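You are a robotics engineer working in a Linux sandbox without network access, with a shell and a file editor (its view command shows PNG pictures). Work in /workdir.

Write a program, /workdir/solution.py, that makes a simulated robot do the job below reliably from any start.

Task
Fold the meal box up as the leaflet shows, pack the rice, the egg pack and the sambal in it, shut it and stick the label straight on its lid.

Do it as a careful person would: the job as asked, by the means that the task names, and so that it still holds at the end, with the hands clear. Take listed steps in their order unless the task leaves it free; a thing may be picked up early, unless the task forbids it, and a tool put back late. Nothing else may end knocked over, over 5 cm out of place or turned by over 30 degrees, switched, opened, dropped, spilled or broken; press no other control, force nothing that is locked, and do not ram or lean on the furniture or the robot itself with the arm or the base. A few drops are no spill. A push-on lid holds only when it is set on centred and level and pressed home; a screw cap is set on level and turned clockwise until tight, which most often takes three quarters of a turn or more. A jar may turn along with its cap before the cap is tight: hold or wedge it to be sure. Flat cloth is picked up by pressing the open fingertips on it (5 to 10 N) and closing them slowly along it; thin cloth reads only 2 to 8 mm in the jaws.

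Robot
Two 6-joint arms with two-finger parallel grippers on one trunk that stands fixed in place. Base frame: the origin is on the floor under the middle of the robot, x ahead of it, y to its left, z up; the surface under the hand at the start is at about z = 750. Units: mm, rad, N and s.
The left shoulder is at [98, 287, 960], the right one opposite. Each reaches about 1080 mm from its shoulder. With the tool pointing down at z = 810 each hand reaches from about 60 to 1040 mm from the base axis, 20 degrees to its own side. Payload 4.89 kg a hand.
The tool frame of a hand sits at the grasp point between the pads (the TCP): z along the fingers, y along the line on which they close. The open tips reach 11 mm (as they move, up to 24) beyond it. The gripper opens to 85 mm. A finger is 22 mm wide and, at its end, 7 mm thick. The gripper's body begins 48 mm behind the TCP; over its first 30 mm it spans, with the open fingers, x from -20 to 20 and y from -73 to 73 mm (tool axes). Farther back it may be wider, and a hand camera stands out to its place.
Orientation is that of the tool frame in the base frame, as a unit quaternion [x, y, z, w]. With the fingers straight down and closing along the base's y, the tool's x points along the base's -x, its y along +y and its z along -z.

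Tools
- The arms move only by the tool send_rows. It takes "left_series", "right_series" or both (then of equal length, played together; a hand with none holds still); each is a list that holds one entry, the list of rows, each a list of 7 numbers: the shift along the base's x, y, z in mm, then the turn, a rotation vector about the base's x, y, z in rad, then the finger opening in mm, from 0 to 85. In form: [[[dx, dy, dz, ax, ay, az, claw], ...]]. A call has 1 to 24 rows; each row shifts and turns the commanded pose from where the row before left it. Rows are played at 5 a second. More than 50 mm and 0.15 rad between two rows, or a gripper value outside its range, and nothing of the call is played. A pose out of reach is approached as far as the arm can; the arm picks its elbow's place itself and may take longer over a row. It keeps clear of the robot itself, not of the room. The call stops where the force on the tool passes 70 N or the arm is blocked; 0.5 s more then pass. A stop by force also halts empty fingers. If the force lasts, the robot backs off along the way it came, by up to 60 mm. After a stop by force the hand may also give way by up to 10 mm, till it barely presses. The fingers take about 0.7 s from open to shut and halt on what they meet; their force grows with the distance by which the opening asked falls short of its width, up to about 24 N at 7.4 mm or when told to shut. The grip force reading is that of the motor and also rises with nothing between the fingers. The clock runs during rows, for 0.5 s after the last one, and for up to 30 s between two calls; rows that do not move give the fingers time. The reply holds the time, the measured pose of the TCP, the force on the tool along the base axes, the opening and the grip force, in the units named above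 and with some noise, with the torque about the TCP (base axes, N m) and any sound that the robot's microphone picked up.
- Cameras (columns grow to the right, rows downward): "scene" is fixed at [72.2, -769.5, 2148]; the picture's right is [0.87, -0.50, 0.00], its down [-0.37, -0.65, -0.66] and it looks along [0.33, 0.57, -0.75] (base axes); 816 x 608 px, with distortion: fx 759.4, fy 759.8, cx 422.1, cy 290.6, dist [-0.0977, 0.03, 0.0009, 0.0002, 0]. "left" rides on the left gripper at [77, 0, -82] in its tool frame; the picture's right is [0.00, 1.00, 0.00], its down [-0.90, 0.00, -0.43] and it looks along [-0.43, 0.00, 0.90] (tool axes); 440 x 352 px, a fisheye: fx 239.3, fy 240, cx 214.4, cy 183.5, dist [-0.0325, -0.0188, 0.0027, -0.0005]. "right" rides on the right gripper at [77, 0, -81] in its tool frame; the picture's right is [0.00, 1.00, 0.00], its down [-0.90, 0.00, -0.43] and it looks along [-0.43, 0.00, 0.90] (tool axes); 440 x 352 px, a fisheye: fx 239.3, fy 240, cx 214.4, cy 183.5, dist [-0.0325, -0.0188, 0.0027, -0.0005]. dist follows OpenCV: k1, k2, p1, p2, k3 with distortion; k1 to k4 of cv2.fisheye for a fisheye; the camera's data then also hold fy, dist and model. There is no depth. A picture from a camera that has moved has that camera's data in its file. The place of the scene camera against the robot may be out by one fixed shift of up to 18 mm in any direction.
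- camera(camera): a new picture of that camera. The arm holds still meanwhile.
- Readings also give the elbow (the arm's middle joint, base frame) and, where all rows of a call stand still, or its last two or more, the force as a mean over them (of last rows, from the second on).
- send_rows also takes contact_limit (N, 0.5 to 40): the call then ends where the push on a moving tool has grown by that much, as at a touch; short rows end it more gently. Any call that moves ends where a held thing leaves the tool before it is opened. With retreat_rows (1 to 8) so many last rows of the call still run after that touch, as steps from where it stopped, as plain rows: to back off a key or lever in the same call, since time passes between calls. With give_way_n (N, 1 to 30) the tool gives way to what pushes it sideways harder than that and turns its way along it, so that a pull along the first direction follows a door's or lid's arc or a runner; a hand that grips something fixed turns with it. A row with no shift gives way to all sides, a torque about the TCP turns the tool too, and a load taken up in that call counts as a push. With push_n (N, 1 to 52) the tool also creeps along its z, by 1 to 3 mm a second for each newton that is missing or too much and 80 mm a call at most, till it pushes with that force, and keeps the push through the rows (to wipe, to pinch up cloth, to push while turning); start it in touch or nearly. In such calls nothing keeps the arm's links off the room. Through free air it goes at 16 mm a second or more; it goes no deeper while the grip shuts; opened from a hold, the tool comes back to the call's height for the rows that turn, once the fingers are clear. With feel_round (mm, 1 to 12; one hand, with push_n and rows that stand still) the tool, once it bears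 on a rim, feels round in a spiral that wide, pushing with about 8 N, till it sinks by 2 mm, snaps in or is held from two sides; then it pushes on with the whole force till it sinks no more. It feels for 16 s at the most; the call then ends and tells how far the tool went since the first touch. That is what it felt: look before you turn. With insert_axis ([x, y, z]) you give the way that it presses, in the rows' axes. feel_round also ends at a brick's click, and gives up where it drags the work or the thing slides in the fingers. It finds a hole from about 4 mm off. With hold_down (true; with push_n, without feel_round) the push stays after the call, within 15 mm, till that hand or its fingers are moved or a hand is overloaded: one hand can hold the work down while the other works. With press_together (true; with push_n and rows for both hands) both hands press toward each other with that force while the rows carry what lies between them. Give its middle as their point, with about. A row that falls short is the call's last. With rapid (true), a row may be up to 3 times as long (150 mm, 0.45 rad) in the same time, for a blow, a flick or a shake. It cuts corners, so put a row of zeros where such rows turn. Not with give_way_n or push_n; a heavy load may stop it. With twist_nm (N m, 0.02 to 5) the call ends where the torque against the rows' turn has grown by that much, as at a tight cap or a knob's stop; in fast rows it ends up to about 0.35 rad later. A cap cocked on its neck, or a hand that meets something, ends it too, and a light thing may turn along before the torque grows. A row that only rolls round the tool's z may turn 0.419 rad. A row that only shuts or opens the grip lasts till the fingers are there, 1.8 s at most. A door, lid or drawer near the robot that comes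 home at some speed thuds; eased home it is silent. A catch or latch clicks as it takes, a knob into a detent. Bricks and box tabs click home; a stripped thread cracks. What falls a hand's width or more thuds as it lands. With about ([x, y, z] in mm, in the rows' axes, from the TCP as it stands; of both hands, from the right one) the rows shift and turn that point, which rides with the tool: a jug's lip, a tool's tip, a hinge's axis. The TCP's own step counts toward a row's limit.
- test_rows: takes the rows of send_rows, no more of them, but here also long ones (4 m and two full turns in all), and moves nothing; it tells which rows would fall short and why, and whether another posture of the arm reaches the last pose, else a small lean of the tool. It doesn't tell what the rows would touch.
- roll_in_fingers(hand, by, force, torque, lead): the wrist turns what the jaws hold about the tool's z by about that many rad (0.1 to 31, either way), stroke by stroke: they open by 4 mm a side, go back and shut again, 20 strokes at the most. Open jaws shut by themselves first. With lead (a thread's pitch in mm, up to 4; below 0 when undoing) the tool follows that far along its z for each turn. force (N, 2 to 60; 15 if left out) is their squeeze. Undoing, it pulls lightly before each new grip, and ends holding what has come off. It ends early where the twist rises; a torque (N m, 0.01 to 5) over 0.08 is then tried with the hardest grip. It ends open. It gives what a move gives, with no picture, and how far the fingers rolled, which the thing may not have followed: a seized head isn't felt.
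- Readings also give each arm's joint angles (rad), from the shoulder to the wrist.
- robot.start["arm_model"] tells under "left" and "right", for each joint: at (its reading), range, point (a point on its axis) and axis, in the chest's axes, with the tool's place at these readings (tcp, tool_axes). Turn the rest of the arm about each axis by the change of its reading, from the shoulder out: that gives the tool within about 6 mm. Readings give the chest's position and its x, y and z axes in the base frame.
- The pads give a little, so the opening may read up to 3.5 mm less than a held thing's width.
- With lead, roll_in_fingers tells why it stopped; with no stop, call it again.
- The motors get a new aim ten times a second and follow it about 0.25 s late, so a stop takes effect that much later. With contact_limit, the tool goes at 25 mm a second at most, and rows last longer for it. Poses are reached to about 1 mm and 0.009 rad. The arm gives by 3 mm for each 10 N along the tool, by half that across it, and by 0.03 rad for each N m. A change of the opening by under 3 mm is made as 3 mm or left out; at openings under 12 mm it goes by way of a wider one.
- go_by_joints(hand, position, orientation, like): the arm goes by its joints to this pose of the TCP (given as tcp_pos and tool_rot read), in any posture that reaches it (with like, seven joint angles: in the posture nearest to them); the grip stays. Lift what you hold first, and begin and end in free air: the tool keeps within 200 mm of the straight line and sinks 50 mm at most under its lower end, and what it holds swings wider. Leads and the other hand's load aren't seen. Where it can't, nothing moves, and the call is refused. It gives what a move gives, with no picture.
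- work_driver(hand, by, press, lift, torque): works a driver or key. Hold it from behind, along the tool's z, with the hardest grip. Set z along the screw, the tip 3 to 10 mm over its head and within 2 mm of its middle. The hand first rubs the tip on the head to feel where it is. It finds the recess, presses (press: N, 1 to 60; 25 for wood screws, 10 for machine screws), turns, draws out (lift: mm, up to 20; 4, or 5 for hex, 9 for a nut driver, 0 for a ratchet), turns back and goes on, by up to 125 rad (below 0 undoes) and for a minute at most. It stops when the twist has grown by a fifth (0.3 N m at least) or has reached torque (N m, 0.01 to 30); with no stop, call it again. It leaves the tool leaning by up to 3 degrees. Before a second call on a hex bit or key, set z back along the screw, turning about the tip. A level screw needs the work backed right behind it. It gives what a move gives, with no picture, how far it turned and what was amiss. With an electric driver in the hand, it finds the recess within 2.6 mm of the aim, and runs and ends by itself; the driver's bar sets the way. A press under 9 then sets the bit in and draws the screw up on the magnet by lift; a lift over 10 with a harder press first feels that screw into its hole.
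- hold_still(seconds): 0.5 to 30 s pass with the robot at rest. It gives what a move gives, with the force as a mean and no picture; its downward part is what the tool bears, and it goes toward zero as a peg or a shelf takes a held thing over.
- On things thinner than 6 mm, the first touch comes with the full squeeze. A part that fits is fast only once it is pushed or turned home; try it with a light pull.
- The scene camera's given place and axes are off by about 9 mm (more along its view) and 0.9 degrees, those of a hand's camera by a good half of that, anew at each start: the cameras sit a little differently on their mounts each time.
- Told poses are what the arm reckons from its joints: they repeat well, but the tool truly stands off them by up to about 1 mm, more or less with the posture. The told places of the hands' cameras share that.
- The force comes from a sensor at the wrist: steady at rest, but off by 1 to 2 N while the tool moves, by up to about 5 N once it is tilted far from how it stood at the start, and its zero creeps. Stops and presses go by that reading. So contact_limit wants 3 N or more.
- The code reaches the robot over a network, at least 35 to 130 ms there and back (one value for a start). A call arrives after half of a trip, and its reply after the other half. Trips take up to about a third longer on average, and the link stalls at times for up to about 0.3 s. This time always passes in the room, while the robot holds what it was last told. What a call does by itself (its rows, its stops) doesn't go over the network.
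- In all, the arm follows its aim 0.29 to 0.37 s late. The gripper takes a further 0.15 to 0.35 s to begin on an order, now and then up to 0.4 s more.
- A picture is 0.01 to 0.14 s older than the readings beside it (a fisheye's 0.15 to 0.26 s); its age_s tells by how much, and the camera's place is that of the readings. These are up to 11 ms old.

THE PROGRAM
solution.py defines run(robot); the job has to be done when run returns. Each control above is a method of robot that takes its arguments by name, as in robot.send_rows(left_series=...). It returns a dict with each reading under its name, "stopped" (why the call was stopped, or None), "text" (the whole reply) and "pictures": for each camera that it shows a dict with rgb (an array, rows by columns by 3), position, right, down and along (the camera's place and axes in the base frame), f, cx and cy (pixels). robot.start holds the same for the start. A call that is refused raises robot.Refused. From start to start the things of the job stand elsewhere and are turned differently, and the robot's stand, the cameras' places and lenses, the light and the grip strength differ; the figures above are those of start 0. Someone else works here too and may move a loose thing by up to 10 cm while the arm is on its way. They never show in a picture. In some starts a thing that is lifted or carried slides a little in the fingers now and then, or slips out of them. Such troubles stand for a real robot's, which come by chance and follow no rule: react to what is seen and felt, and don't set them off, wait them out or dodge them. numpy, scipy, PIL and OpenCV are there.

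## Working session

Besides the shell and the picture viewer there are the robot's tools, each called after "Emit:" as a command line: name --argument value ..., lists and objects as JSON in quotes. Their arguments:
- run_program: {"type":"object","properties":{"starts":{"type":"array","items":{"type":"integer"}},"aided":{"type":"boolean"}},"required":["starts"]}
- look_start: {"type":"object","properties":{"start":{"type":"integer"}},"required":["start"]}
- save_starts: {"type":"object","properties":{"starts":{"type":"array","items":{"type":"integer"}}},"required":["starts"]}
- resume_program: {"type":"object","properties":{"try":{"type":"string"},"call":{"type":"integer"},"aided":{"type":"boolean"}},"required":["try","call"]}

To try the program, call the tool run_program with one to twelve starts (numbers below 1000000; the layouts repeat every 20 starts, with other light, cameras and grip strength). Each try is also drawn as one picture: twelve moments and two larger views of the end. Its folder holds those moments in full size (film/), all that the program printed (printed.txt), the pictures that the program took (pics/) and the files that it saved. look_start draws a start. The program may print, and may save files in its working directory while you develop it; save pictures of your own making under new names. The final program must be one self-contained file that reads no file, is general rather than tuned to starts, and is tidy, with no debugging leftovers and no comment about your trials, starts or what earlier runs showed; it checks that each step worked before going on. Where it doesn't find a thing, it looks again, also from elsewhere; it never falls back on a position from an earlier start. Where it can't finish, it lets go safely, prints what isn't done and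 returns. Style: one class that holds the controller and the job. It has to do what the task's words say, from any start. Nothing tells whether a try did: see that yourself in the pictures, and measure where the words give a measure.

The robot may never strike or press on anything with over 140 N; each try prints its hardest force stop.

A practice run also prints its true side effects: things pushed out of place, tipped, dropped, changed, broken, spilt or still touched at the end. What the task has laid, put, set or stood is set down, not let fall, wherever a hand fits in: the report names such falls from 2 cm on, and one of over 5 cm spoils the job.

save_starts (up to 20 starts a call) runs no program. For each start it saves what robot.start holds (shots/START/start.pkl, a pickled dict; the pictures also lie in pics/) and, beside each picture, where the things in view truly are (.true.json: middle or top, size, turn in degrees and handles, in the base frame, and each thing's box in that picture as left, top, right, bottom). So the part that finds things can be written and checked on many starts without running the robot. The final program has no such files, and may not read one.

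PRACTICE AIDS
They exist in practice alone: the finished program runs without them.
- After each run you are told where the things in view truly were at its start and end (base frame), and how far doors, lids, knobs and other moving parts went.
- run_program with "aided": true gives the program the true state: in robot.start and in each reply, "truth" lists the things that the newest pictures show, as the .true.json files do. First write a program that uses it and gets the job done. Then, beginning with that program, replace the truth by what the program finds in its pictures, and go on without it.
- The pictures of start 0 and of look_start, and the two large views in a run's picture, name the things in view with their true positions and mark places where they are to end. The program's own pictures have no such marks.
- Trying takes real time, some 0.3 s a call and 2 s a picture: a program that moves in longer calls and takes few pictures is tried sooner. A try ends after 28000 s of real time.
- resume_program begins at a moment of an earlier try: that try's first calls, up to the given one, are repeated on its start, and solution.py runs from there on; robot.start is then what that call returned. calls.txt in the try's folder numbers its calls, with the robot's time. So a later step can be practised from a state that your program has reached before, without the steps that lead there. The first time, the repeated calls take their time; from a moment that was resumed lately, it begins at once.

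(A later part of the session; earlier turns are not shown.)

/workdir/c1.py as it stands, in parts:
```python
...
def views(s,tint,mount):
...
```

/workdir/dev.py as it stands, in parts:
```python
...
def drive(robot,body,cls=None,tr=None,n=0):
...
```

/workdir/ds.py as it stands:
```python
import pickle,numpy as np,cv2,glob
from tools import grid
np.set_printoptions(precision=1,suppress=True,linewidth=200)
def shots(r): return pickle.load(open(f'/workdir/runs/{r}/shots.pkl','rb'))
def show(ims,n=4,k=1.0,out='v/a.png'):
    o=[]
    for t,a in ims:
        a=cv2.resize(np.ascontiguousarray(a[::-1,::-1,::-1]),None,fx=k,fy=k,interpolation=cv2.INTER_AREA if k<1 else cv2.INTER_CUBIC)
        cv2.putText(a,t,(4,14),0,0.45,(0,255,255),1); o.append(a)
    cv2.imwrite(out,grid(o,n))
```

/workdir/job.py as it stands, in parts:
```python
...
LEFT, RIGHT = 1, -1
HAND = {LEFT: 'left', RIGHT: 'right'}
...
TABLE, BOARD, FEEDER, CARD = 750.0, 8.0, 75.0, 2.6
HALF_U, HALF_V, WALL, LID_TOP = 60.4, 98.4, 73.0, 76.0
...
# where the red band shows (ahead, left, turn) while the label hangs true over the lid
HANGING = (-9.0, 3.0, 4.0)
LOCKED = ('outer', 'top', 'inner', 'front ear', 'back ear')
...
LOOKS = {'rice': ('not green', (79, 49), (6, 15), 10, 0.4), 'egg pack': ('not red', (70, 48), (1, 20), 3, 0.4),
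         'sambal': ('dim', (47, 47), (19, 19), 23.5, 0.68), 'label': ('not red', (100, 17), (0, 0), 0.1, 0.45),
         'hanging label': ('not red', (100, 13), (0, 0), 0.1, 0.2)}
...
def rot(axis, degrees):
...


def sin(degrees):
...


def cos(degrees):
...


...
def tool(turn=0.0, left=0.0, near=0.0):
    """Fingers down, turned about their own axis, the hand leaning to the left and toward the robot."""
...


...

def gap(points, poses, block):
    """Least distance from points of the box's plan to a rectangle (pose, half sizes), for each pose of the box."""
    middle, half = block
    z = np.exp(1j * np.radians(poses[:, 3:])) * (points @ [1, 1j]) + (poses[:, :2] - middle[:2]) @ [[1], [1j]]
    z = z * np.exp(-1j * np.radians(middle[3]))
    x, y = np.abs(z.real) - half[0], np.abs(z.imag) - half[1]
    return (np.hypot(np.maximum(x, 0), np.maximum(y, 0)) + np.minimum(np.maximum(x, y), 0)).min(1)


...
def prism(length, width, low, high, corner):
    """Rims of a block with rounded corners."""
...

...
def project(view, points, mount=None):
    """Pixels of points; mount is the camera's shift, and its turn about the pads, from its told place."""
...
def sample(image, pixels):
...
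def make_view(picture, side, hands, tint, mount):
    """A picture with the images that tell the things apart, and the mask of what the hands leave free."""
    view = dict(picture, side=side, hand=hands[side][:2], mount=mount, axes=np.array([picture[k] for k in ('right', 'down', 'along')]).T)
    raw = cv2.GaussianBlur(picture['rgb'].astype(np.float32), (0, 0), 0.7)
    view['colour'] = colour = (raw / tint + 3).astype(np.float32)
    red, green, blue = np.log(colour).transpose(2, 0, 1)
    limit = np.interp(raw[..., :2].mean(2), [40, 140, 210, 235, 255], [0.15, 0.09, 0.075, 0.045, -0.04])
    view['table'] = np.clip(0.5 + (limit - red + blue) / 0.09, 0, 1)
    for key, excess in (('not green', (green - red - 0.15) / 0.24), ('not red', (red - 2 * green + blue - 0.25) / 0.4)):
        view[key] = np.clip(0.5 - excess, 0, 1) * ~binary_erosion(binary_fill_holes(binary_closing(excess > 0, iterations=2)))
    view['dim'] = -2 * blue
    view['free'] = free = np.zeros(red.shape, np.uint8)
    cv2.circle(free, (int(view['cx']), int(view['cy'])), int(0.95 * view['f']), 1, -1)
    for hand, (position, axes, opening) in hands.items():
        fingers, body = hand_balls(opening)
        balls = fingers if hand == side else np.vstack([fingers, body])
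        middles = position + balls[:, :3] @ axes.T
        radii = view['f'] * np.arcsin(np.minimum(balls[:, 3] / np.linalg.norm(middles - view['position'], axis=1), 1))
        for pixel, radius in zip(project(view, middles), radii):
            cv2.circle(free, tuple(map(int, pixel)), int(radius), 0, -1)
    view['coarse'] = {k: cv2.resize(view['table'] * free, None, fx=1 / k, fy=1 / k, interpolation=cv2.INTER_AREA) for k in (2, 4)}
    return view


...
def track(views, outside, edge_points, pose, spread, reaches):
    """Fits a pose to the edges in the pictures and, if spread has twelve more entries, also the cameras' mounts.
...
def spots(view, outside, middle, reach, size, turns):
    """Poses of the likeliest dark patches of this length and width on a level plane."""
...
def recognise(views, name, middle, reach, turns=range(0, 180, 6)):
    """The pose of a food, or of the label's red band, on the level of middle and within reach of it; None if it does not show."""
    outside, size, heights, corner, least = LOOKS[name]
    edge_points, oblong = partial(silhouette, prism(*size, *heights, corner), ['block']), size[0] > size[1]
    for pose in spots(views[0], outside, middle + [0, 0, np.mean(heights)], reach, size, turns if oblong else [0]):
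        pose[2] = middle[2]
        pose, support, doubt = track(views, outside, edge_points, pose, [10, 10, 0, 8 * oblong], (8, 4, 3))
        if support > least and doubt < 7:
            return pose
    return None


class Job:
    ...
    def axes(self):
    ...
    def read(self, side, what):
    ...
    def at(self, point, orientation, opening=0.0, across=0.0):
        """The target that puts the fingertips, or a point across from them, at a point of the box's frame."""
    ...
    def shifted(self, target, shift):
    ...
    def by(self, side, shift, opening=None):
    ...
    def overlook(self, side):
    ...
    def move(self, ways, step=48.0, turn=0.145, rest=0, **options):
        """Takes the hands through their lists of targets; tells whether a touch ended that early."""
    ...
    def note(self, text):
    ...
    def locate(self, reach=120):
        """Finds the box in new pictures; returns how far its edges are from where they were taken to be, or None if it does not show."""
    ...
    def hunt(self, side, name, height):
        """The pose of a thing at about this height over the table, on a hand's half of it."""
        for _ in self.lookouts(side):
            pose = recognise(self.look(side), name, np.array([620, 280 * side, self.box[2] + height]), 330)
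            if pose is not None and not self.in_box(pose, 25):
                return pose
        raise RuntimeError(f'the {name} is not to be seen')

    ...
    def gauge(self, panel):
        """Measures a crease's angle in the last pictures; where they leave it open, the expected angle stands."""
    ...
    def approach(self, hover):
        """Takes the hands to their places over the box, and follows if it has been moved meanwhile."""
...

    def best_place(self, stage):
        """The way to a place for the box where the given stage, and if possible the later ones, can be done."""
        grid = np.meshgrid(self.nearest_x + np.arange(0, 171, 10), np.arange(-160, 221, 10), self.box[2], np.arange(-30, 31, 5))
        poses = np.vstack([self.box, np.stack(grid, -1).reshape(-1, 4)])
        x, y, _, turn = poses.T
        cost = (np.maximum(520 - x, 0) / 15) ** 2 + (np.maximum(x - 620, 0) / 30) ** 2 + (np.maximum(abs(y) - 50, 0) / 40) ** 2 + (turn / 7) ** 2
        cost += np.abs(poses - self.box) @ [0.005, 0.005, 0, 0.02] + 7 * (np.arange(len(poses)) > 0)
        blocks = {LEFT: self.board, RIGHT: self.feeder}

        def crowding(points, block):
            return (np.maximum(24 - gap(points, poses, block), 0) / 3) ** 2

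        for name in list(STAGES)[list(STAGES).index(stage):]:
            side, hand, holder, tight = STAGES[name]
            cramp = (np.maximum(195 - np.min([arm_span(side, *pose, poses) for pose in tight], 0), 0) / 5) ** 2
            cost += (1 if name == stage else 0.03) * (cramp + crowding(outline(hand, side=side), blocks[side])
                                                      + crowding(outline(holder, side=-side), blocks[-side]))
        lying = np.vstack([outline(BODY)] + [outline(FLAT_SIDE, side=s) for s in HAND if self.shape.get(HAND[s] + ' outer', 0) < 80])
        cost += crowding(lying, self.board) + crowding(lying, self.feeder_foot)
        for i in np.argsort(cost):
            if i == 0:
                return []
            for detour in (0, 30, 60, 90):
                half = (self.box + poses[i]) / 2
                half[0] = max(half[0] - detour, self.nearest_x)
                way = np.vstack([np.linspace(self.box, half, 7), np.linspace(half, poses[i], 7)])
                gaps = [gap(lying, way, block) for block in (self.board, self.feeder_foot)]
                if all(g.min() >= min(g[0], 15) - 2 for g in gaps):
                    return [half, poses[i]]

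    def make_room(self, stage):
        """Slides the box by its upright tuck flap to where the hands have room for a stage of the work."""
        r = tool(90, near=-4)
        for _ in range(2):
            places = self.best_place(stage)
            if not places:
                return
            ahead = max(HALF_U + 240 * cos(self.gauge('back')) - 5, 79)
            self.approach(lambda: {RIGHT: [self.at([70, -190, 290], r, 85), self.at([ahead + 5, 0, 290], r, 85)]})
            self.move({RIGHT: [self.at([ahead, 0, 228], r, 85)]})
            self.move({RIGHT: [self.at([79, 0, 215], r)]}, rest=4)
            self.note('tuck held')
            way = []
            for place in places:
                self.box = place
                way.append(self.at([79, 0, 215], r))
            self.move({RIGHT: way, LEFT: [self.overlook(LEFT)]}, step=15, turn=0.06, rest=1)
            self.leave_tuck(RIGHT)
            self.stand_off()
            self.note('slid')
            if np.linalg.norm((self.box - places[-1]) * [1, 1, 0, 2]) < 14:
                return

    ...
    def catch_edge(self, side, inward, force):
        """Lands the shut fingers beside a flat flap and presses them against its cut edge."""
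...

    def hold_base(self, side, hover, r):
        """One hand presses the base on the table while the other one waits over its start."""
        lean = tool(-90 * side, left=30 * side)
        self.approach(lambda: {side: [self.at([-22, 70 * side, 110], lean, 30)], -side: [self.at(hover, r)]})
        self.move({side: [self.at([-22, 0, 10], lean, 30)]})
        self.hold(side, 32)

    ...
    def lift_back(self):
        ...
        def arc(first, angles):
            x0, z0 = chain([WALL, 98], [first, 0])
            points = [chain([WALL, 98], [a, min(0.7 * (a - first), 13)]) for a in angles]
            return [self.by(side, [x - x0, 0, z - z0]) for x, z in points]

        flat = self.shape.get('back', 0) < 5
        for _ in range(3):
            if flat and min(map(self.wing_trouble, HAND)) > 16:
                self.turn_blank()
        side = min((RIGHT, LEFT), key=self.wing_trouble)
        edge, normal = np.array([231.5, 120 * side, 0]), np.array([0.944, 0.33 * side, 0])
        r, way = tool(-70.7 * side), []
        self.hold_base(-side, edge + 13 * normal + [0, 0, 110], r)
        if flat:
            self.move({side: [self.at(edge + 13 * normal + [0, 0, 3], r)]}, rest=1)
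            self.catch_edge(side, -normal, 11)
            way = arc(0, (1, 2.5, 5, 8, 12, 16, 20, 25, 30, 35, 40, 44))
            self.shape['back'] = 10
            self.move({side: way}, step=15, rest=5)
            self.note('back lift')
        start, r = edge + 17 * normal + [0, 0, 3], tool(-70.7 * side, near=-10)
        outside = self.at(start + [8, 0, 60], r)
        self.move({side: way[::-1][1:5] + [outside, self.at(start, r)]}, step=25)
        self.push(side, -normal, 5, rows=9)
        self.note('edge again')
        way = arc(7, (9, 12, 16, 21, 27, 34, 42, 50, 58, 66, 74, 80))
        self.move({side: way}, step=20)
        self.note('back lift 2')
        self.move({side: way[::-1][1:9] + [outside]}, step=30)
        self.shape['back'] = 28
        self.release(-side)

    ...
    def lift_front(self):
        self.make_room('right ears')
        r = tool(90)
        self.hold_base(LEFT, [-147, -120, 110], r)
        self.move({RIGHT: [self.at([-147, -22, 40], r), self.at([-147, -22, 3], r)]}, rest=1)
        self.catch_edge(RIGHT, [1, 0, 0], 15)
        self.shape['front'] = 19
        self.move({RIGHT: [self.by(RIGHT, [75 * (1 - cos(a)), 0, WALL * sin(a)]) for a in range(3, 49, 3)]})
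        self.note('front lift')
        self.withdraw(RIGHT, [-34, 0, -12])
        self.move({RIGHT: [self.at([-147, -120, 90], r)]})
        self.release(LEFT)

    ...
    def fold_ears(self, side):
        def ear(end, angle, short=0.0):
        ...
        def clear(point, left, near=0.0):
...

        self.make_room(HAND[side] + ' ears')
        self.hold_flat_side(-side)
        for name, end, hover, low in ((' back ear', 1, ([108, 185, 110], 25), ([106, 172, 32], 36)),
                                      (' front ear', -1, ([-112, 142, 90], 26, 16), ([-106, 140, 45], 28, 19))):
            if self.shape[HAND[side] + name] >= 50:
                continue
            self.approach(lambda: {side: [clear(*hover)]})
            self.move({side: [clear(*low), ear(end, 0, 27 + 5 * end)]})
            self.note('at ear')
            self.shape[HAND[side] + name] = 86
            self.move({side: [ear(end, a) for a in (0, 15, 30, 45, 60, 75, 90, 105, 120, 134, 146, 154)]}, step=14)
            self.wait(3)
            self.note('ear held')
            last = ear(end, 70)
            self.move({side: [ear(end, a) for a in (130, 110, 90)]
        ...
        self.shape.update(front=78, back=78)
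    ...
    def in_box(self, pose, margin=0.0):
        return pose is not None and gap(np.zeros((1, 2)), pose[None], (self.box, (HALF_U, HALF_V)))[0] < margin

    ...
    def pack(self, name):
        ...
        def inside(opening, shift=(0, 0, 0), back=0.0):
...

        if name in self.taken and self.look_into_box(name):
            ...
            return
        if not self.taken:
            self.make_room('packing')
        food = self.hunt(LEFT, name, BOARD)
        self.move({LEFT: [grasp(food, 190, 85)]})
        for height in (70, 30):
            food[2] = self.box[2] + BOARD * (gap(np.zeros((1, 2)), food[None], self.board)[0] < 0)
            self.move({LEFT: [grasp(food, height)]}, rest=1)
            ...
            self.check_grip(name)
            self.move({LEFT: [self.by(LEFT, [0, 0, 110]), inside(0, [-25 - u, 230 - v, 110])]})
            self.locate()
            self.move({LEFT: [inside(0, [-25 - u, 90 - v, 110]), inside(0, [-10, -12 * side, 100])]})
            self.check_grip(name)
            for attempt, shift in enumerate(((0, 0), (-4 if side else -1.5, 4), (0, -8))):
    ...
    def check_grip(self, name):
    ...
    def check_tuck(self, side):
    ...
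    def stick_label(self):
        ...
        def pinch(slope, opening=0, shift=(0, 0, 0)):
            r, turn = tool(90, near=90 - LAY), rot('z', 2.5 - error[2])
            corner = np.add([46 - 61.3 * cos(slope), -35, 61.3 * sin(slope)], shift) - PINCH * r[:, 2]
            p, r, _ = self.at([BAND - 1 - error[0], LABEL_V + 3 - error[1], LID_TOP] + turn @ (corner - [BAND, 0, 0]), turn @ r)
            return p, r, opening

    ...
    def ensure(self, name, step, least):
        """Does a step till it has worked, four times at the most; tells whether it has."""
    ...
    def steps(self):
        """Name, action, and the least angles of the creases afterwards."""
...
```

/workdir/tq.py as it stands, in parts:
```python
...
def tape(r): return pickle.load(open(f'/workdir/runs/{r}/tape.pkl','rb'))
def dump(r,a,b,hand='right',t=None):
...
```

```bash
cd /workdir && cat t10.py | head -40; cat > q2.py <<'E'
import sys
from ds import *
from tq import *
from job import *
def views_of(r):
    t=tape(r); out=[]
    for s in shots(r):
        hands={h:(np.array(s['state'][HAND[h]+'_tcp_pos']),Rot.from_quat(s['state'][HAND[h]+'_tool_rot']).as_matrix(),float(np.clip(s['state'][HAND[h]+'_gripper_width'],0,85))) for h in HAND}
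        for i,h in enumerate(s['sides']):
            n=s['n']-len(s['sides'])+1+i
            out.append((n,h,s,lambda n=n,h=h,s=s,hands=hands:make_view(t[n][2]['pictures'][HAND[h]],h,hands,np.median(s['tints'][h],0),s['mounts'][h])))
    return out
if __name__=='__main__':
    ims=[]
    for n,h,s,mk in views_of('063_start25'):
        if n in (334,337,344,352,358,360,362):
            v=mk(); c=np.array(s['known']['sambal']['centre']); p=project(v,c+[0,0,9])
            col=v['colour']; w=np.log(col[...,0]/col[...,2])
            ring=[project(v,c+[0,0,9]+r*np.array([[cos(a),sin(a),0] for a in range(0,360,30)])) for r in (19,36)]
            print(n,'in',sample(w,ring[0]).round(2),sample(col[...,2],ring[0]).mean().round(),'\n   out',sample(w,ring[1]).round(2),sample(col[...,2],ring[1]).round())
E
python q2.py
```

```text
from t2 import *
import itertools
def seq(a,targets):
    p0,R0,_,_=a.fk(a.q); out=[]
    for p,R,g in targets:
        w=Rot.from_matrix(R@R0.T).as_rotvec()
        for f in np.linspace(0,1,9)[1:]:
            q,e,er,sv=a.ik(p0+(p-p0)*f,Rot.from_rotvec(w*f).as_matrix()@R0); a.q=q
        out.append((p,R,g,q,e,sv)); p0,R0=p,R
    return out
def body(a,p,R,g,q):
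    C=np.vstack([c[::3] for k,c in model.cloud(round(g),6.0).items()])@R.T+p; K=links(a,q)
    return np.vstack([C[::2]]+[k[1] for k in K]),np.concatenate([0*C[::2,0]]+[0*k[1][:,0]+k[2] for k in K])
for turn,left,near,pt in [(-90,40,0,(64,30)),(-90,35,20,(64,30)),(-90,45,15,(64,35)),(-90,50,25,(64,35)),(-45,40,25,(66,35))]:
  res=[]
  for n in range(20):
    f=Fake(n); t=f.T['label']; label=np.array([*t['centre'],t['yaw']+90])
    over=lambda point,r,o=85:(placed(np.array(point,float),label),rot('z',label[3])@r,o)
    def pinch(angle, opening=0, shift=(0, 0, 0)):
        r = tool(90, near=90 - angle)
        return over(np.add([-15.3, -35, 0], shift) - r[:, 2] * (PINCH + tip_length(0)), r, opening)
    Rr=seq(f.arm['right'],[over([10,0,110],tool()),pinch(62,36,(-20,0,35)),pinch(90),pinch(90,shift=(25,0,50)),pinch(90,shift=(25,0,100))])[1:]
    r=tool(turn,left=left,near=near)
    Ll=seq(f.arm['left'],[(np.array([520,240,1000]),tool(-90,left=15),85),over(np.array([*pt,60])-24*r[:,2],r,0),over(np.array([*pt,0])-24*r[:,2],r,0)])[1:]
    a=f.arm['left']; e=max(x[4] for x in Ll); sv=min(x[5] for x in Ll); m=min(np.minimum(x[3]-a.rng[:,0],a.rng[:,1]-x[3]).min() for x in Ll)
    A,ra=body(a,*Ll[-1][:4]); d=[]
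    for x in Rr:
        B,rb=body(f.arm['right'],*x[:4]); d.append((cdist(A,B)-ra[:,None]-rb).min())
    zmin=min(Q[:,2].min()-rr-750 for _,Q,rr in links(a,Ll[-1][3]))
    res.append((e,sv*100,m*100,min(d),Ll[-1][3][2]*100,zmin))
  print(turn,left,near,pt); print(np.array(res).T.round().astype(int))
334 in [0.1 0.1 0.2 0.2 0.1 0.1 0.1 0.1 0.2 0.1 0.1 0.1] 170.0 
   out [0.6 0.7 0.7 0.7 0.7 0.7 0.6 0.6 0.6 0.6 0.6 0.6] [71. 70. 54. 63. 49. 33. 47. 63. 64. 69. 73. 72.]
337 in [0.1 0.1 0.1 0.1 0.1 0.1 0.1 0.  0.1 0.1 0.1 0.1] 178.0 
   out [0.6 0.6 0.6 0.6 0.6 0.6 0.5 0.5 0.6 0.6 0.6 0.6] [73. 76. 53. 46. 42. 44. 62. 79. 74. 82. 81. 72.]
344 in [0.1 0.1 0.1 0.1 0.1 0.1 0.1 0.1 0.1 0.1 0.1 0.1] 161.0 
   out [ 0.1  0.  -0.  -0.  -0.  -0.  -0.  -0.  -0.   0.3  0.3  0.3] [ 45. 110. 161. 151. 160. 201. 196. 179. 150.  57.  54.  31.]
352 in [0.1 0.1 0.1 0.1 0.1 0.1 0.1 0.1 0.1 0.1 0.1 0.1] 121.0 
   out [ 0.   0.   0.   0.   0.  -0.  -0.   0.  -0.   0.4  0.4  0.3] [ 56. 118. 136. 124. 147. 163. 147. 152. 134.  34.  30.  20.]
358 in [0.1 0.1 0.1 0.1 0.1 0.1 0.1 0.1 0.1 0.2 0.2 0.1] 140.0 
   out [ 0.1 -0.  -0.  -0.  -0.  -0.  -0.  -0.  -0.   0.3  0.3  0.3] [ 53. 119. 150. 149. 152. 181. 182. 166. 147.  41.  47.  35.]
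360 in [0.1 0.1 0.1 0.1 0.1 0.1 0.1 0.1 0.1 0.1 0.1 0.1] 156.0 
   out [ 0.1 -0.  -0.  -0.  -0.  -0.  -0.  -0.  -0.   0.3  0.4  0.2] [ 64. 111. 145. 142. 143. 152. 158. 153. 136.  57.  46.  41.]
362 in [0.1 0.1 0.1 0.1 0.1 0.1 0.  0.  0.1 0.1 0.1 0.1] 140.0 
   out [ 0.1  0.   0.   0.  -0.  -0.  -0.  -0.  -0.   0.3  0.3  0.4] [ 36. 107. 125. 103. 158. 177. 157. 164. 145.  45.  42.  27.]
```

```bash
cd /workdir && cat > p1.py <<'E'
s=open('job.py').read()
def rep(a,b,n=1):
    global s
    assert s.count(a)==n,(s.count(a),a)
    s=s.replace(a,b)
# looks
rep("""         'sambal': ('dim', (47, 47), (19, 19), 23.5, 0.68), 'label':""","""         'sambal': ('dim', (47, 47), (19, 19), 23.5, 0.68), 'sambal on the table': ('not cream', (47, 47), (0, 19), 23.5, 0.55),
         'label':""")
rep("""    view['dim'] = -2 * blue
""","""    view['dim'] = -2 * blue
    view['not cream'] = cv2.morphologyEx(np.clip(abs(cv2.blur(red - blue, (3, 3)) - 0.12) / 0.07 - 0.6, 0, 1), cv2.MORPH_OPEN, np.ones((7, 7)))
""")
rep("""    outside, size, heights, corner, least = LOOKS[name]
    edge_points, oblong = partial(silhouette, prism(*size, *heights, corner), ['block']), size[0] > size[1]
    for pose in spots(views[0], outside, middle + [0, 0, np.mean(heights)], reach, size, turns if oblong else [0]):
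        pose[2] = middle[2]
        pose, support, doubt = track(views, outside, edge_points, pose, [10, 10, 0, 8 * oblong], (8, 4, 3))
        if support > least and doubt < 7:
            return pose
""","""    for outside, size, heights, corner, least in (look for key, look in LOOKS.items() if key.startswith(name)):
        edge_points, oblong = partial(silhouette, prism(*size, *heights, corner), ['block']), size[0] > size[1]
        for pose in spots(views[0], outside, middle + [0, 0, np.mean(heights)], reach, size, turns if oblong else [0]):
            pose[2] = middle[2]
            pose, support, doubt = track(views, outside, edge_points, pose, [10, 10, 0, 8 * oblong], (8, 4, 3))
            if support > least and doubt < 7:
                return pose
""")
# gaps
rep("""def gap(points, poses, block):
    \"\"\"Least distance from points of the box's plan to a rectangle (pose, half sizes), for each pose of the box.\"\"\"
    middle, half = block
    z = np.exp(1j * np.radians(poses[:, 3:])) * (points @ [1, 1j]) + (poses[:, :2] - middle[:2]) @ [[1], [1j]]
    z = z * np.exp(-1j * np.radians(middle[3]))
    x, y = np.abs(z.real) - half[0], np.abs(z.imag) - half[1]
    return (np.hypot(np.maximum(x, 0), np.maximum(y, 0)) + np.minimum(np.maximum(x, y), 0)).min(1)
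""","""def beyond(places, pose, half):
    \"\"\"How far places (x + iy) lie outside a rectangle with this pose and these half sizes.\"\"\"
    z = (places - pose[..., :2] @ [1, 1j]) * np.exp(-1j * np.radians(pose[..., 3]))
    x, y = np.abs(z.real) - half[0], np.abs(z.imag) - half[1]
    return np.hypot(np.maximum(x, 0), np.maximum(y, 0)) + np.minimum(np.maximum(x, y), 0)


def gap(points, poses, block):
    \"\"\"Least distance from points of the box's plan to a rectangle (pose, half sizes), for each pose of the box.\"\"\"
    return beyond(np.exp(1j * np.radians(poses[:, 3:])) * (points @ [1, 1j]) + poses[:, :2] @ [[1], [1j]], *block).min(1)
""")
rep("gap(np.zeros((1, 2)), pose[None], (self.box, (HALF_U, HALF_V)))[0] < margin","beyond(complex(*pose[:2]), self.box, (HALF_U, HALF_V)) < margin")
rep("(gap(np.zeros((1, 2)), food[None], self.board)[0] < 0)","(beyond(complex(*food[:2]), *self.board) < 0)")
rep("not self.in_box(pose, 25)","not self.in_box(pose, 12)")
rep("def best_place(self, stage):","def best_place(self, stage, food):")
rep("""        lying = np.vstack(""","""        def from_food(poses):
            return np.full(len(poses), np.inf) if food is None else beyond(complex(*food[:2]), poses, (HALF_U, HALF_V))

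        cost += (np.maximum(120 - from_food(poses), 0) / 6) ** 2
        lying = np.vstack(""".replace("        def from_food","\n        def from_food",1))
rep("gaps = [gap(lying, way, block) for block in (self.board, self.feeder_foot)]","gaps = [gap(lying, way, block) for block in (self.board, self.feeder_foot)] + [from_food(way) - 35]")
rep("def make_room(self, stage):","def make_room(self, stage, food=None):")
rep("self.best_place(stage)","self.best_place(stage, food)")
rep("""            ahead = max(HALF_U + 240 * cos(self.gauge('back')) - 5, 79)
            self.approach(lambda: {RIGHT: [self.at([70, -190, 290], r, 85), self.at([ahead + 5, 0, 290], r, 85)]})""",
"""            ahead = np.interp(self.gauge('back'), [70, 84, 90, 100], [137, 80, 78, 40])
            self.approach(lambda: {RIGHT: [self.at([70, -190, 290], r, 85), self.at([ahead + 5, 0, 290], r, 85)], LEFT: [self.overlook(LEFT)]})""")
rep("""            self.note('tuck held')
""","""            self.note('tuck held')
            self.check_tuck(RIGHT)
""")
# pad lifts
rep("""    def hold_base(self""","""    def lift_edge(self, side, edge, outward, r, opening, force, arc):
        \"\"\"Presses the pad of the outer finger against a flat flap's cut edge and lifts it along an arc; returns the targets of that way.\"\"\"
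        zero = self.read(side, 'force')
        start = self.at(edge + 9 * outward + [0, 0, 6.3] + 3.3 * r[:, 2], r, opening, across=np.sign(outward @ r[:, 1]) * (opening / 2 + 3.4))
        self.move({side: [self.shifted(start, [0, 0, 45]), start]}, rest=1)
        self.catch_edge(side, -outward, force)
        way = [self.by(side, shift) for shift in arc]
        self.move({side: way}, step=15, rest=5)
        self.note('lifted')
        if (self.read(side, 'force') - zero) @ self.axes @ outward < 1.5:
            raise RuntimeError('the finger has slipped off the edge')
        return way

    def hold_base(self""")
rep("""            return [self.by(side, [x - x0, 0, z - z0]) for x, z in points]
""","""            return [[x - x0, 0, z - z0] for x, z in points]
""")
rep("""        r, way = tool(-70.7 * side), []
        self.hold_base(-side, edge + 13 * normal + [0, 0, 110], r)
        if flat:
            self.move({side: [self.at(edge + 13 * normal + [0, 0, 3], r)]}, rest=1)
            self.catch_edge(side, -normal, 11)
            way = arc(0, (1, 2.5, 5, 8, 12, 16, 20, 25, 30, 35, 40, 44))
            self.shape['back'] = 10
            self.move({side: way}, step=15, rest=5)
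            self.note('back lift')
        start, r = edge + 17 * normal + [0, 0, 3], tool(-70.7 * side, near=-10)
""","""        r, way = tool(-70.7 * side, near=-11), []
        self.hold_base(-side, edge + 13 * normal + [0, 0, 110], tool(-70.7 * side))
        if flat:
            way = self.lift_edge(side, edge, normal, r, 44, 11, arc(0, (1, 2.5, 5, 8, 12, 16, 20, 25, 30, 35, 40, 44)))
            self.shape['back'] = 10
        start = edge + 17 * normal + [0, 0, 3]
""")
rep("way = arc(7, (9, 12, 16, 21, 27, 34, 42, 50, 58, 66, 74, 80))","way = [self.by(side, shift) for shift in arc(7, (9, 12, 16, 21, 27, 34, 42, 50, 58, 66, 74, 80))]")
rep("""        self.move({RIGHT: [self.at([-147, -22, 40], r), self.at([-147, -22, 3], r)]}, rest=1)
        self.catch_edge(RIGHT, [1, 0, 0], 15)
        self.shape['front'] = 19
        self.move({RIGHT: [self.by(RIGHT, [75 * (1 - cos(a)), 0, WALL * sin(a)]) for a in range(3, 49, 3)]})
        self.note('front lift')
""","""        arc = [[75 * (1 - cos(a)), 0, WALL * sin(a)] for a in range(3, 52, 3)]
        self.lift_edge(RIGHT, np.array([-133.2, -30, 0]), np.array([-1, 0, 0]), tool(90, near=14), 30, 14, arc)
        self.shape['front'] = 20
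""")
rep("""            self.move({side: [clear(*low), ear(end, 0, 27 + 5 * end)]})
""","""            if self.move({side: [clear(*low), ear(end, 0, 27 + 5 * end)]}, contact_limit=15):
                raise RuntimeError('the hand meets something beside the box')
""")
# packing
rep("""        if not self.taken:
            self.make_room('packing')
        food = self.hunt(LEFT, name, BOARD)
""","""        food = self.hunt(LEFT, name, BOARD)
        self.make_room('packing', food)
""")
rep("""            self.move({LEFT: [self.by(LEFT, [0, 0, 110]), inside(0, [-25 - u, 230 - v, 110])]})
            self.locate()
            self.move({LEFT: [inside(0, [-25 - u, 90 - v, 110]), inside(0, [-10, -12 * side, 100])]})
""","""            self.move({LEFT: [self.by(LEFT, [0, 0, 40])] + [inside(0, [-25 - u, 230 - v, z]) for z in (45, 100)]}, step=30)
            self.check_grip(name)
            self.locate()
            self.move({LEFT: [inside(0, [-25 - u, 90 - v, 100]), inside(0, [-10, -12 * side, 100])]}, step=30)
""")
# label
rep("HANGING = (-9.0, 3.0, 4.0)","HANGING = (-9.0, 1.0, 3.0)")
rep("rot('z', 2.5 - error[2])","rot('z', 1.5 - error[2])")
rep("LABEL_V + 3 - error[1]","LABEL_V + 1 - error[1]")
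open('job.py','w').write(s)
E
python p1.py && grep -n "def from_food" -B6 -A18 job.py; cat t2.py | head -80
```

```text
700-        for name in list(STAGES)[list(STAGES).index(stage):]:
701-            side, hand, holder, tight = STAGES[name]
702-            cramp = (np.maximum(195 - np.min([arm_span(side, *pose, poses) for pose in tight], 0), 0) / 5) ** 2
703-            cost += (1 if name == stage else 0.03) * (cramp + crowding(outline(hand, side=side), blocks[side])
704-                                                      + crowding(outline(holder, side=-side), blocks[-side]))
705-
706:        def from_food(poses):
707-            return np.full(len(poses), np.inf) if food is None else beyond(complex(*food[:2]), poses, (HALF_U, HALF_V))
708-
709-        cost += (np.maximum(120 - from_food(poses), 0) / 6) ** 2
710-        lying = np.vstack([outline(BODY)] + [outline(FLAT_SIDE, side=s) for s in HAND if self.shape.get(HAND[s] + ' outer', 0) < 80])
711-        cost += crowding(lying, self.board) + crowding(lying, self.feeder_foot)
712-        for i in np.argsort(cost):
713-            if i == 0:
714-                return []
715-            for detour in (0, 30, 60, 90):
716-                half = (self.box + poses[i]) / 2
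717-                half[0] = max(half[0] - detour, self.nearest_x)
718-                way = np.vstack([np.linspace(self.box, half, 7), np.linspace(half, poses[i], 7)])
719-                gaps = [gap(lying, way, block) for block in (self.board, self.feeder_foot)] + [from_food(way) - 35]
720-                if all(g.min() >= min(g[0], 15) - 2 for g in gaps):
721-                    return [half, poses[i]]
722-
723-    def make_room(self, stage, food=None):
724-        """Slides the box by its upright tuck flap to where the hands have room for a stage of the work."""
from fake import *
from dev import *
import job
import sys,os
from scipy.spatial.distance import cdist
from multiprocessing import Pool
class D(Job):
    def __init__(s,f):
        super().__init__(f); s.tag='start'; s.slides=[]; s.turns=0; s.packed=set(); T=f.T
        def rec(views,name,middle,*a):
            if 'label' in name:
                if np.linalg.norm((middle-s.box[:3])[:2])<60: return np.r_[middle,s.box[3]+90] if name=='label' else None
                t=T['label']; return np.r_[placed([BAND,0,0],np.r_[t['centre'],t['yaw']+90]),(t['yaw']+180)%180]
            if np.linalg.norm((middle-s.box[:3])[:2])<5: return np.r_[middle,0]
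            t=T[name]; return np.r_[t['centre'][:2],758,t['yaw']%180]
        job.recognise=rec; b=T['meal box']; job.search=lambda *a:[np.r_[b['centre'][:2],750,b['yaw']+90]]
        job.track=lambda *a:None; job.pad_view=lambda v:v
    def note(s,t):
        if t[0] not in 'L': s.tag=t[:24]
        if t=='slid': s.slides.append(s.box[[0,1,3]].astype(int).tolist())
        if t=='pressed': pass
        if t=='down': s.clicks=2
    def look(s,*a): s.views=[0]; return s.views
    def fit(s,v,g,*a): return g,1
    def gauge(s,p): return s.shape.get(p,0)
    def check_grip(s,n): pass
    def check_tuck(s,n): pass
    def lean_on(s,side,d,f,z=0): s.move({side:[s.by(side,np.multiply(d,3 if d[2] else 7))]})
    def turn_blank(s):
        super().turn_blank(); s.turns+=1
        c=s.origin+s.axes@[51,0,0]; s.box[3]+=11; s.box[:2]=(c-s.axes@[70,0,0])[:2]
def boxd(P,c,yaw,half):
    q=np.abs((P-c)@rot('z',yaw))-half
    return (np.linalg.norm(np.maximum(q,0),axis=1)+np.minimum(q.max(1),0)).min()
def links(a,q):
    p,R,A,P=a.fk(q); W=p-242*R[:,2]; E2=P[2]+A[2]*((P[1]-P[2])@A[2])
    segs=[('fore',P[2],P[3],48),('w1',P[3],P[4],44),('w2',P[4]+(P[4]-W)*0.0,W,44),('elb',P[2],E2,62),('upper',P[1],E2,58)]
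    return [(n,np.linspace(x,y,int(np.linalg.norm(y-x)/20)+2),r) for n,x,y,r in segs]
def one(n):
    f=Fake(n); d=D(f); f.job=d; d.work(); T=f.T; seen={}
    L=T['label']; fe=(np.array(L['centre'])+rot('z',L['yaw'])@[0,41,-38],L['yaw'],np.array([60,55,37]))
    bo=(np.array([*d.board[0][:2],765]),d.board[0][3],np.array([138,60,15]))
    cur={}; prev=None
    for i,L in enumerate(f.log):
        h=L['h']; a=f.arm[h]; m=np.minimum(L['q']-a.rng[:,0],a.rng[:,1]-L['q']); out=[]
        if L['e']>1.5 or L['er']>1: out.append(('reach',-round(L['e'])))
        if m.min()<0.15: out.append((f'limit{m.argmin()}',round(m.min(),2)))
        if L['q'][2]>2.67: out.append(('elbow',-round(L['q'][2],2)))
        if L['sv']<0.1: out.append(('sing',round(L['sv'],2)))
        C=np.vstack([c[::3] for k,c in model.cloud(round(L['g']),6.0).items()])@L['R'].T+L['p']; K=links(a,L['q'])
        if not L['tag'].startswith(('Fr','Fe','Fs','at rice','at egg pack','at sambal','gripped','placed','packed')):
            v=boxd(C,*bo)
            if v<8: out.append(('board',round(v)))
        v=boxd(C,*fe)
        if v<8 and L['tag'] not in('scooped','pinched','twisted','peel','Flabel'): out.append(('feeder',round(v)))
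        for nm,Q,r in K:
            z=Q[:,2].min()-750
            if z<95: out.append((nm+'_z',round(z)))
            v=boxd(Q,*fe)-r
            if v<15: out.append((nm+'_feeder',round(v)))
        cur[h]=(C,K)
        if len(cur)==2 and (i+1==len(f.log) or f.log[i+1]['h']==h or h=='right'):
            A=[np.vstack([cur[x][0][::2]]+[k[1] for k in cur[x][1]]) for x in cur]; Rr=[np.concatenate([0*cur[x][0][::2,0]]+[0*k[1][:,0]+k[2] for k in cur[x][1]]) for x in cur]
            v=(cdist(A[0],A[1])-Rr[0][:,None]-Rr[1][None]).min()
            if v<4: out.append(('arms',round(v)))
        if os.environ.get('GEO'):
            p=L['B'].T@(L['p']-L['o']); R=L['B'].T@L['R']; pan=model.panels(**{NM[k]:v for k,v in L['shape'].items()})
            for dd,part,pn in model.clear(p,R,L['g'],pan,3):
                if part[:3] not in('pad','bac') or os.environ['GEO']=='2': out.append((part+'/'+pn,dd))
            for nm,Q,r in K:
                for pn,(Rk,t,poly) in pan.items():
                    v=model.pdist((Q-L['o'])@L['B'],Rk,t,poly).min()-r
                    if v<10: out.append((nm+'/'+pn,round(v)))
        for k,v in out:
            key=f"{L['tag']}>{h[0]}:{k}"; seen[key]=min(float(v),seen.get(key,1e9))
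    return f"{n} t={round(f.clock)} calls={f._n} turns={d.turns} {d.slides}\n    "+'; '.join(f'{k} {v:g}' for k,v in seen.items())
if __name__=='__main__':
    with Pool(2) as p:
        for r in p.imap(one,[int(a) for a in sys.argv[1:]] or range(20)): print(r,flush=True)
```

```bash
cd /workdir && python - <<'E'
s=open('t2.py').read()
s=s.replace("        if t=='pressed': pass\n","        if t=='lifted': s.state=dict(s.state,**{h+'_force':s.axes@[-3 if s.shape.get('back',0)>50 else 3,0,0] for h in('left','right')})\n")
open('t2.py','w').write(s)
s=open('dev.py').read()
s+='''
def hybrid(old,names,base=Dev):
    import importlib; O=importlib.import_module(old).Job
    class H(base): pass
    for n in names:
        def f(s,*a,n=n,**k): return (getattr(base,n) if s.robot.live else getattr(O,n))(s,*a,**k)
        setattr(H,n,f)
    return H
'''
open('dev.py','w').write(s)
E
OMP_NUM_THREADS=1 python t2.py | grep -v "^The" | cut -c1-250
cat > solution.py <<'E'
import sys; sys.path.insert(0,'/workdir')
from dev import *
def run(robot):
    def body(d):
        for st in list(d.steps())[:6]:
            if not d.ensure(*st): break
    drive(robot,body,None,tr='063_start43',n=63)
E
```

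```text
0 t=560 calls=278 turns=0 [[510, 20, -15]]
    
1 t=585 calls=292 turns=0 [[520, -20, -30], [510, -20, -5], [520, -40, -10]]
    
2 t=573 calls=285 turns=0 [[491, 40, -10], [521, 10, -5]]
    ear held>r:elbow -2.67
3 t=583 calls=291 turns=1 [[617, 60, -25], [617, 50, -10]]
    edge again>r:feeder 8
4 t=560 calls=278 turns=0 [[544, 60, 0]]
    ear held>l:elbow -2.67; side lift>l:board 8
5 t=560 calls=278 turns=0 [[580, 50, 0]]
    
6 t=594 calls=299 turns=0 [[507, 20, 25], [497, -20, -30], [517, 10, 25], [567, 30, 15]]
    side lift>l:elbow -2.68; Flabel>r:elbow -2.74; Flabel>r:limit2 0.12; scooped>r:elbow -2.68; pinched>r:elbow -2.68
7 t=598 calls=299 turns=0 [[511, -70, 25], [501, -150, -25], [491, -70, 15], [501, -50, -10]]
    
8 t=581 calls=292 turns=0 [[500, 50, -10], [520, 20, -5], [510, 20, -5]]
    
9 t=571 calls=285 turns=0 [[616, -20, -5], [546, -20, 0]]
    
10 t=573 calls=285 turns=0 [[543, 70, 0], [523, 40, -5]]
    
11 t=613 calls=311 turns=2 [[480, -100, 15], [500, -90, 10], [510, -100, -5], [510, -110, 0]]
    held>r:elbow -2.67; ear held>r:elbow -2.69; out>r:elbow -2.68
12 t=571 calls=285 turns=0 [[510, 70, -5], [540, 40, 0]]
    
13 t=585 calls=292 turns=0 [[489, 60, -25], [509, 50, -10], [519, 40, -5]]
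    side lift>l:board 8
14 t=573 calls=285 turns=0 [[521, 10, 10], [521, -40, 0]]
    
15 t=562 calls=278 turns=0 [[531, 40, 0]]
    ear held>l:elbow -2.69
16 t=571 calls=285 turns=0 [[627, -60, -20], [617, -20, 0]]
    side lift>r:feeder 4
17 t=570 calls=285 turns=0 [[514, 30, 5], [514, 10, -5]]
    
18 t=581 calls=292 turns=0 [[676, -50, 15], [576, -60, -5], [596, -60, -10]]
    
19 t=587 calls=292 turns=0 [[609, -60, 10], [519, -70, -10], [519, -10, 0]]
    side lift>l:board 8; side lift>r:feeder 7
```

Emit:
resume_program --try "063_start43" --call 63 --aided true

```text
start 43: the program ran to its end; ended at 381 s after 182 calls; force stops 0; side effects: none; picture: runs/067_start43/film.png
truly, at the start (base frame, mm): meal box middle [642.0, 77.0, 751.0], turned -119.0 degrees; rice middle [561.0, 445.0, 768.0], turned -101.0 degrees; meal box inside top [646.0, 75.0, 753.0], turned -119.0 degrees; egg pack middle [645.0, 429.0, 768.0], turned -101.0 degrees; sambal middle [723.0, 414.0, 767.0], turned -101.0 degrees; label middle [739.0, -235.0, 825.0], turned -75.0 degrees; meal box right wall top middle [558.0, -76.0, 751.0], turned to 0.0 degrees (shut 90.0, open 0.0); meal box right outer wall middle [577.0, -41.0, 751.0], turned to -0.0 degrees (shut 90.0, open 0.0); meal box right inner wall middle [539.0, -111.0, 751.0], turned to 0.0 degrees (shut 90.0, open 0.0); meal board middle [650.0, 428.0, 765.0], turned -101.0 degrees; meal box right front ear middle [500.0, 16.0, 751.0], turned to -0.0 degrees (shut 90.0, open 0.0); meal box right back ear middle [667.0, -76.0, 751.0], turned to 0.0 degrees (shut 90.0, open 0.0); meal box left front ear middle [618.0, 230.0, 751.0], turned to -0.0 degrees (shut 90.0, open 0.0); meal box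 front wall middle [558.0, 124.0, 751.0], turned to 0.0 degrees (shut 90.0, open 0.0); meal box back wall middle [727.0, 30.0, 751.0], turned to -0.0 degrees (shut 90.0, open 0.0); meal box right lid wing middle [756.0, -116.0, 751.0], turned to 0.0 degrees (shut 90.0, open 0.0)
truly, at the end (base frame, mm): meal box middle [621.0, 82.0, 751.0], turned -114.0 degrees; rice middle [561.0, 445.0, 768.0], turned -101.0 degrees; meal box inside top [624.0, 80.0, 753.0], turned -114.0 degrees; egg pack middle [645.0, 429.0, 768.0], turned -101.0 degrees; sambal middle [723.0, 414.0, 767.0], turned -101.0 degrees; label middle [739.0, -235.0, 825.0], turned -75.0 degrees; meal box left lid wing middle [747.0, 152.0, 880.0], turned to -0.0 degrees (shut 90.0, open 0.0); meal box right lid wing middle [655.0, -58.0, 881.0], turned to 0.9 degrees (shut 90.0, open 0.0); meal box right inner wall middle [535.0, -114.0, 752.0], turned to -0.0 degrees (shut 90.0, open 0.0); meal box left inner wall middle [706.0, 278.0, 752.0], turned to 0.2 degrees (shut 90.0, open 0.0); meal box left front ear middle [602.0, 223.0, 784.0], turned to -10.3 degrees (shut 90.0, open 0.0); meal box right front ear middle [543.0, 10.0, 792.0], turned to 86.7 degrees (shut 90.0, open 0.0); meal box right wall top middle [551.0, -78.0, 752.0], turned to 0.0 degrees (shut 90.0, open 0.0); meal box left wall top middle [690.0, 242.0, 752.0], turned to -0.2 degrees (shut 90.0, open 0.0); meal box right back ear middle [621.0, -25.0, 792.0], turned to 83.7 degrees (shut 90.0, open 0.0); meal box left back ear middle [739.0, 163.0, 784.0], turned to -15.4 degrees (shut 90.0, open 0.0)
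truly, parts that move: meal box right wall top turns from 90 (shut) to 0 (open) degrees: 0 at the start, 0 to 0 on the way, 0 at the end; meal box right outer wall turns from 90 (shut) to 0 (open) degrees: -0 at the start, -0 to 0.1 on the way, 0 at the end; meal box right inner wall turns from 90 (shut) to 0 (open) degrees: 0 at the start, 0 to 0 on the way, -0 at the end; meal box right front ear turns from 90 (shut) to 0 (open) degrees: -0 at the start, -10.3 to 152.3 on the way, 86.7 at the end; meal box right back ear turns from 90 (shut) to 0 (open) degrees: 0 at the start, -39.4 to 147.3 on the way, 83.7 at the end; meal box left front ear turns from 90 (shut) to 0 (open) degrees: -0 at the start, -27.8 to 0.2 on the way, -10.3 at the end; meal box front wall turns from 90 (shut) to 0 (open) degrees: 0 at the start, 0 to 148.6 on the way, 76.5 at the end; meal box back wall turns from 90 (shut) to 0 (open) degrees: -0 at the start, -0 to 151.6 on the way, 76 at the end
Trouble (lift the back wall): the finger has slipped off the edge
Trouble (lift the back wall): the back stands at 0 degrees
Trouble (lift the back wall): the finger has slipped off the edge
Trouble (lift the back wall): the back stands at 0 degrees
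last: end real 423
```

```bash
cd /workdir && cut -c1-230 runs/067_start43/log.txt; python -c "
from tq import *
t=tape('067_start43')
dump('067_start43',71,84,t=t)
"
```

```text
blank turned #63 t=78 L0.93/2 L0.83/36 L0.80/0 | 
held #68 t=95 L0.53/3e[-0.1 3.8 -0.] |l [-22.6 -0.5 7.2] F[-6 2 31] w32 |r [240.6 -122.7 111.4] F[0 0 0] w0 | box[-0.1 3.8 -0. 0.]
landed #73 t=101 L0.86/1e[0.4 3.5 -0.] |r [214.1 -114.8 4.6] F[0 1 4] w44 | 
edge #81 t=112 |l [-21.7 -0.7 7.1] F[-7 0 33] w32 |r [209.5 -113.2 4.3] F[9 -1 1] w46 | 
lifted #82 t=117 |r [141.5 -112.1 136.2] F[0 0 0] w44 | B=4
aborted the finger has slipped off the edge #82 t=117 | 
aborted the back stands at 0 degrees #89 t=129 L0.67/4 GB=0/5 |l [-12.5 236.7 230.4] F[0 0 0] w85 |r [-8.3 -242.6 229.2] F[0 0 -1] w85 | box[0.2 0.2 0.4 5.]
held #94 t=138 L0.49/2e[0.7 2.6 0.2] |l [-20.7 0.2 7.4] F[-4 -1 31] w31 |r [244.4 -122.8 111.3] F[-1 0 0] w0 | box[0.7 2.6 0.2 0.]
landed #99 t=146 L0.24Nonee[0.7 2.6 0.2] |r [216.6 -113.9 4.7] F[0 2 4] w44 | B=1 lid=2
edge #108 t=159 |r [208.8 -112. 4.7] F[10 -2 2] w46 | 
lifted #109 t=163 |r [141. -110.6 136.3] F[1 0 -1] w44 | Rwing=11 B=44 lid=14
aborted the finger has slipped off the edge #109 t=163 | 
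aborted the back stands at 0 degrees #116 t=176 L0.50/3 GB=0/12 |l [-12.9 237.3 229.9] F[0 0 0] w85 |r [-10.4 -242.8 230.2] F[-1 0 -1] w85 | box[1.3 -0.2 -0.6 13.]
held #121 t=184 L0.41/3e[2.4 2.7 -0.8] |l [-22.1 -0.4 7.3] F[-5 -3 31] w32 |r [243.5 -122.2 111.6] F[-1 0 0] w0 | Rwing=1 B=13 box[1.9 -1.4 1.2 0.]
landed #126 t=192 L0.11Nonee[1.9 -1.4 1.2] |r [215.2 -114.7 4.8] F[-2 -2 4] w44 | lid=2 B=2
edge #132 t=200 |r [211.8 -113.4 4.9] F[9 -2 1] w46 | 
lifted #133 t=205 |r [144.4 -111.8 136.8] F[1 0 0] w45 | Rwing=11 B=44 lid=13
edge again #135 t=210 |r [237.4 -121.8 2.9] F[3 -1 1] w0 | Rwing=0 B=12 lid=4
back lift 2 #136 t=215 |r [75.3 -121.4 152.4] F[1 0 -1] w0 | Rwing=7 B=82 lid=13
done lift the back wall #142 t=223 L0.80/3 GB=32/32 | box[0.3 0.4 0.3 0.]
held #147 t=229 L0.81/1 |l [0.6 228.5 0.2] F[-4 1 27] w84 |r [-17.7 -237.9 228.7] F[0 0 -1] w85 | B=31
back held #153 t=243 L0.64/1 |r [-3.3 13.4 37.6] F[0 -6 13] w0 | B=152 lid=10 Lbe=-39 Rbe=-39 Rwing=1 box[-0.2 0.6 -0.9 0.]
done fold the back wall #160 t=251 L0.79/1 GB=88/152 | Rbe=-15 Lbe=-15
tuck held #165 t=260 GB=88/152 L0.84/1 |l [-9.3 239.6 230.4] F[0 0 0] w84 |r [79.4 0.2 215.] F[0 1 0] w3 | lid=5 B=81 box[-1.3 0.6 0.2 0.]
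slid #171 t=267 L0.88/7 |l [-2.7 239.2 229.9] F[0 0 0] w84 |r [-1.4 -239.9 230.] F[0 0 0] w85 | box[0.2 0.7 0.1 0.] at[611.5 83.5 750.2 -25.1]
held #176 t=274 L0.79/1 |l [-21.6 0.1 7.4] F[-4 -2 30] w31 |r [-146.6 -119.5 110.2] F[0 0 0] w0 | B=79
landed #181 t=279 L0.60/4e[4.1 -0.7 -1.1] |l [-17.8 -0.4 7.3] F[-6 -1 33] w32 |r [-123.1 -29.4 4.5] F[0 0 4] w30 | box[4.1 -0.7 -1.1 0.]
edge #193 t=296 |l [-16.9 -0.2 7.3] F[-3 -2 32] w31 |r [-112.5 -28.8 4.1] F[-14 -1 5] w32 | 
lifted #194 t=301 |r [-82.8 -29.6 61.5] F[-10 -2 5] w31 | F=52 box[7.2 -0.4 -1.1 0.]
done lift the front wall #201 t=309 L0.53/6 GF=18/23 | box[1.3 -0. -0.7 0.]
held #206 t=315 L1.00/1 |l [1.3 228. -0.5] F[-3 -2 27] w85 |r [-13.4 -239.5 229.4] F[-1 0 -1] w85 | 
front held #211 t=327 L1.00/0 |r [-16.2 51.2 28.8] F[-3 -2 14] w0 | F=149 Lfe=-28 box[3.9 0.3 0.5 0.]
done fold the front wall #219 t=336 L0.98/3 GF=85/85 | Rfe=-10 Lfe=-10 box[0.7 0.9 -0.2 0.]
held #224 t=342 L0.75/3 |r [-16.2 -241.3 230.] F[0 0 -1] w85 | F=85 box[0.5 -1.9 -0.3 0.]
at ear #230 t=350 L0.88/2 L1.00/1 |r [105.3 -139.3 11.1] F[-1 -1 -2] w0 | box[-0.1 -0.1 -0.4 0.]
ear held #232 t=358 |r [33.2 -67.4 20.5] F[-1 -2 -2] w0 | Rbe=147 B=76
at ear #237 t=366 L1.00/1 |r [-97.1 -138.3 11.5] F[-1 0 -1] w0 | 
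ear held #239 t=372 |r [-35.1 -67.4 20.4] F[0 -1 -1] w0 | Rfe=152 F=76 box[2.4 0.4 0.6 0.]
done fold the right ears #245 t=381 L1.00/2 GRbe=92/84 GRfe=85/87 | Rfe=87 Rbe=84 box[0.4 0.2 -0.6 0.]
end #245 t=381 |l [-10.9 240.1 229.5] F[0 0 0] w84 |r [-15.8 -240. 229.8] F[-1 0 -1] w85 | 
71 send_rows {} 4 [ -21.7   10.7 -104.8] t 97.0 [792.5 -77.6 781.2] F [-0.7  0.2  0.5] w 44.5 []
72 send_rows {'contact_limit': 3} 11 [ 0.   0.  -7.5] t 99.7 [792.  -76.8 776.3] F [0.1 0.9 1.7] w 44.5 ['stopped in row 11 (right hand): the force on the tool changed by as much as was asked; the commanded pose now ']
73 send_rows {'push_n': 4, 'insert_axis': [0.0, 0.0, -1.0]} 5 [0. 0. 0.] t 101.4 [791.9 -76.8 776.2] F [-0.2  1.2  3.6] w 44.5 []
74 send_rows {} 4 [-1.6  0.8  0. ] t 102.9 [791.6 -76.6 776.2] F [ 0.8 -0.8  3.2] w 44.8 []
75 send_rows {} 3 [-1.3  0.7  0. ] t 104.2 [790.1 -76.  776.2] F [ 1.7 -1.4  3.4] w 44.8 []
76 send_rows {} 3 [-1.2  0.6  0. ] t 105.5 [789.2 -75.2 776.3] F [ 1.5 -1.2  3.2] w 44.8 []
77 send_rows {} 3 [-1.2  0.6  0. ] t 106.8 [788.  -74.9 776.4] F [ 2.6 -1.4  2.1] w 44.8 []
78 send_rows {} 3 [-1.1  0.5  0. ] t 108.2 [787.6 -74.7 776.3] F [ 5.3 -1.8  1.5] w 45.2 []
79 send_rows {} 3 [-0.7  0.3  0. ] t 109.5 [787.5 -74.6 776.3] F [ 6.1 -2.3  1.3] w 45.5 []
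80 send_rows {} 3 [-0.6  0.3  0. ] t 110.8 [787.5 -74.6 776.3] F [ 6.  -2.3  1.3] w 45.5 []
81 send_rows {} 3 [-0.6  0.3  0. ] t 112.0 [787.3 -74.6 776. ] F [ 9.  -2.3  0.7] w 46.1 []
82 send_rows {} 19 [-63.6   7.8 133.5] t 117.4 [720.2 -65.3 907.8] F [-0.1  0.1  0.2] w 44.5 []
83 send_rows {} 6 [11.4 -1.2 68.9] t 119.3 [732.3 -66.2 976.1] F [-0.8  0.   0.1] w 44.5 []
84 send_rows {} 8 [ -12.5 -102.2    0. ] t 121.6 [ 719.9 -168.4  976.1] F [0.  0.8 0. ] w 44.5 []
```

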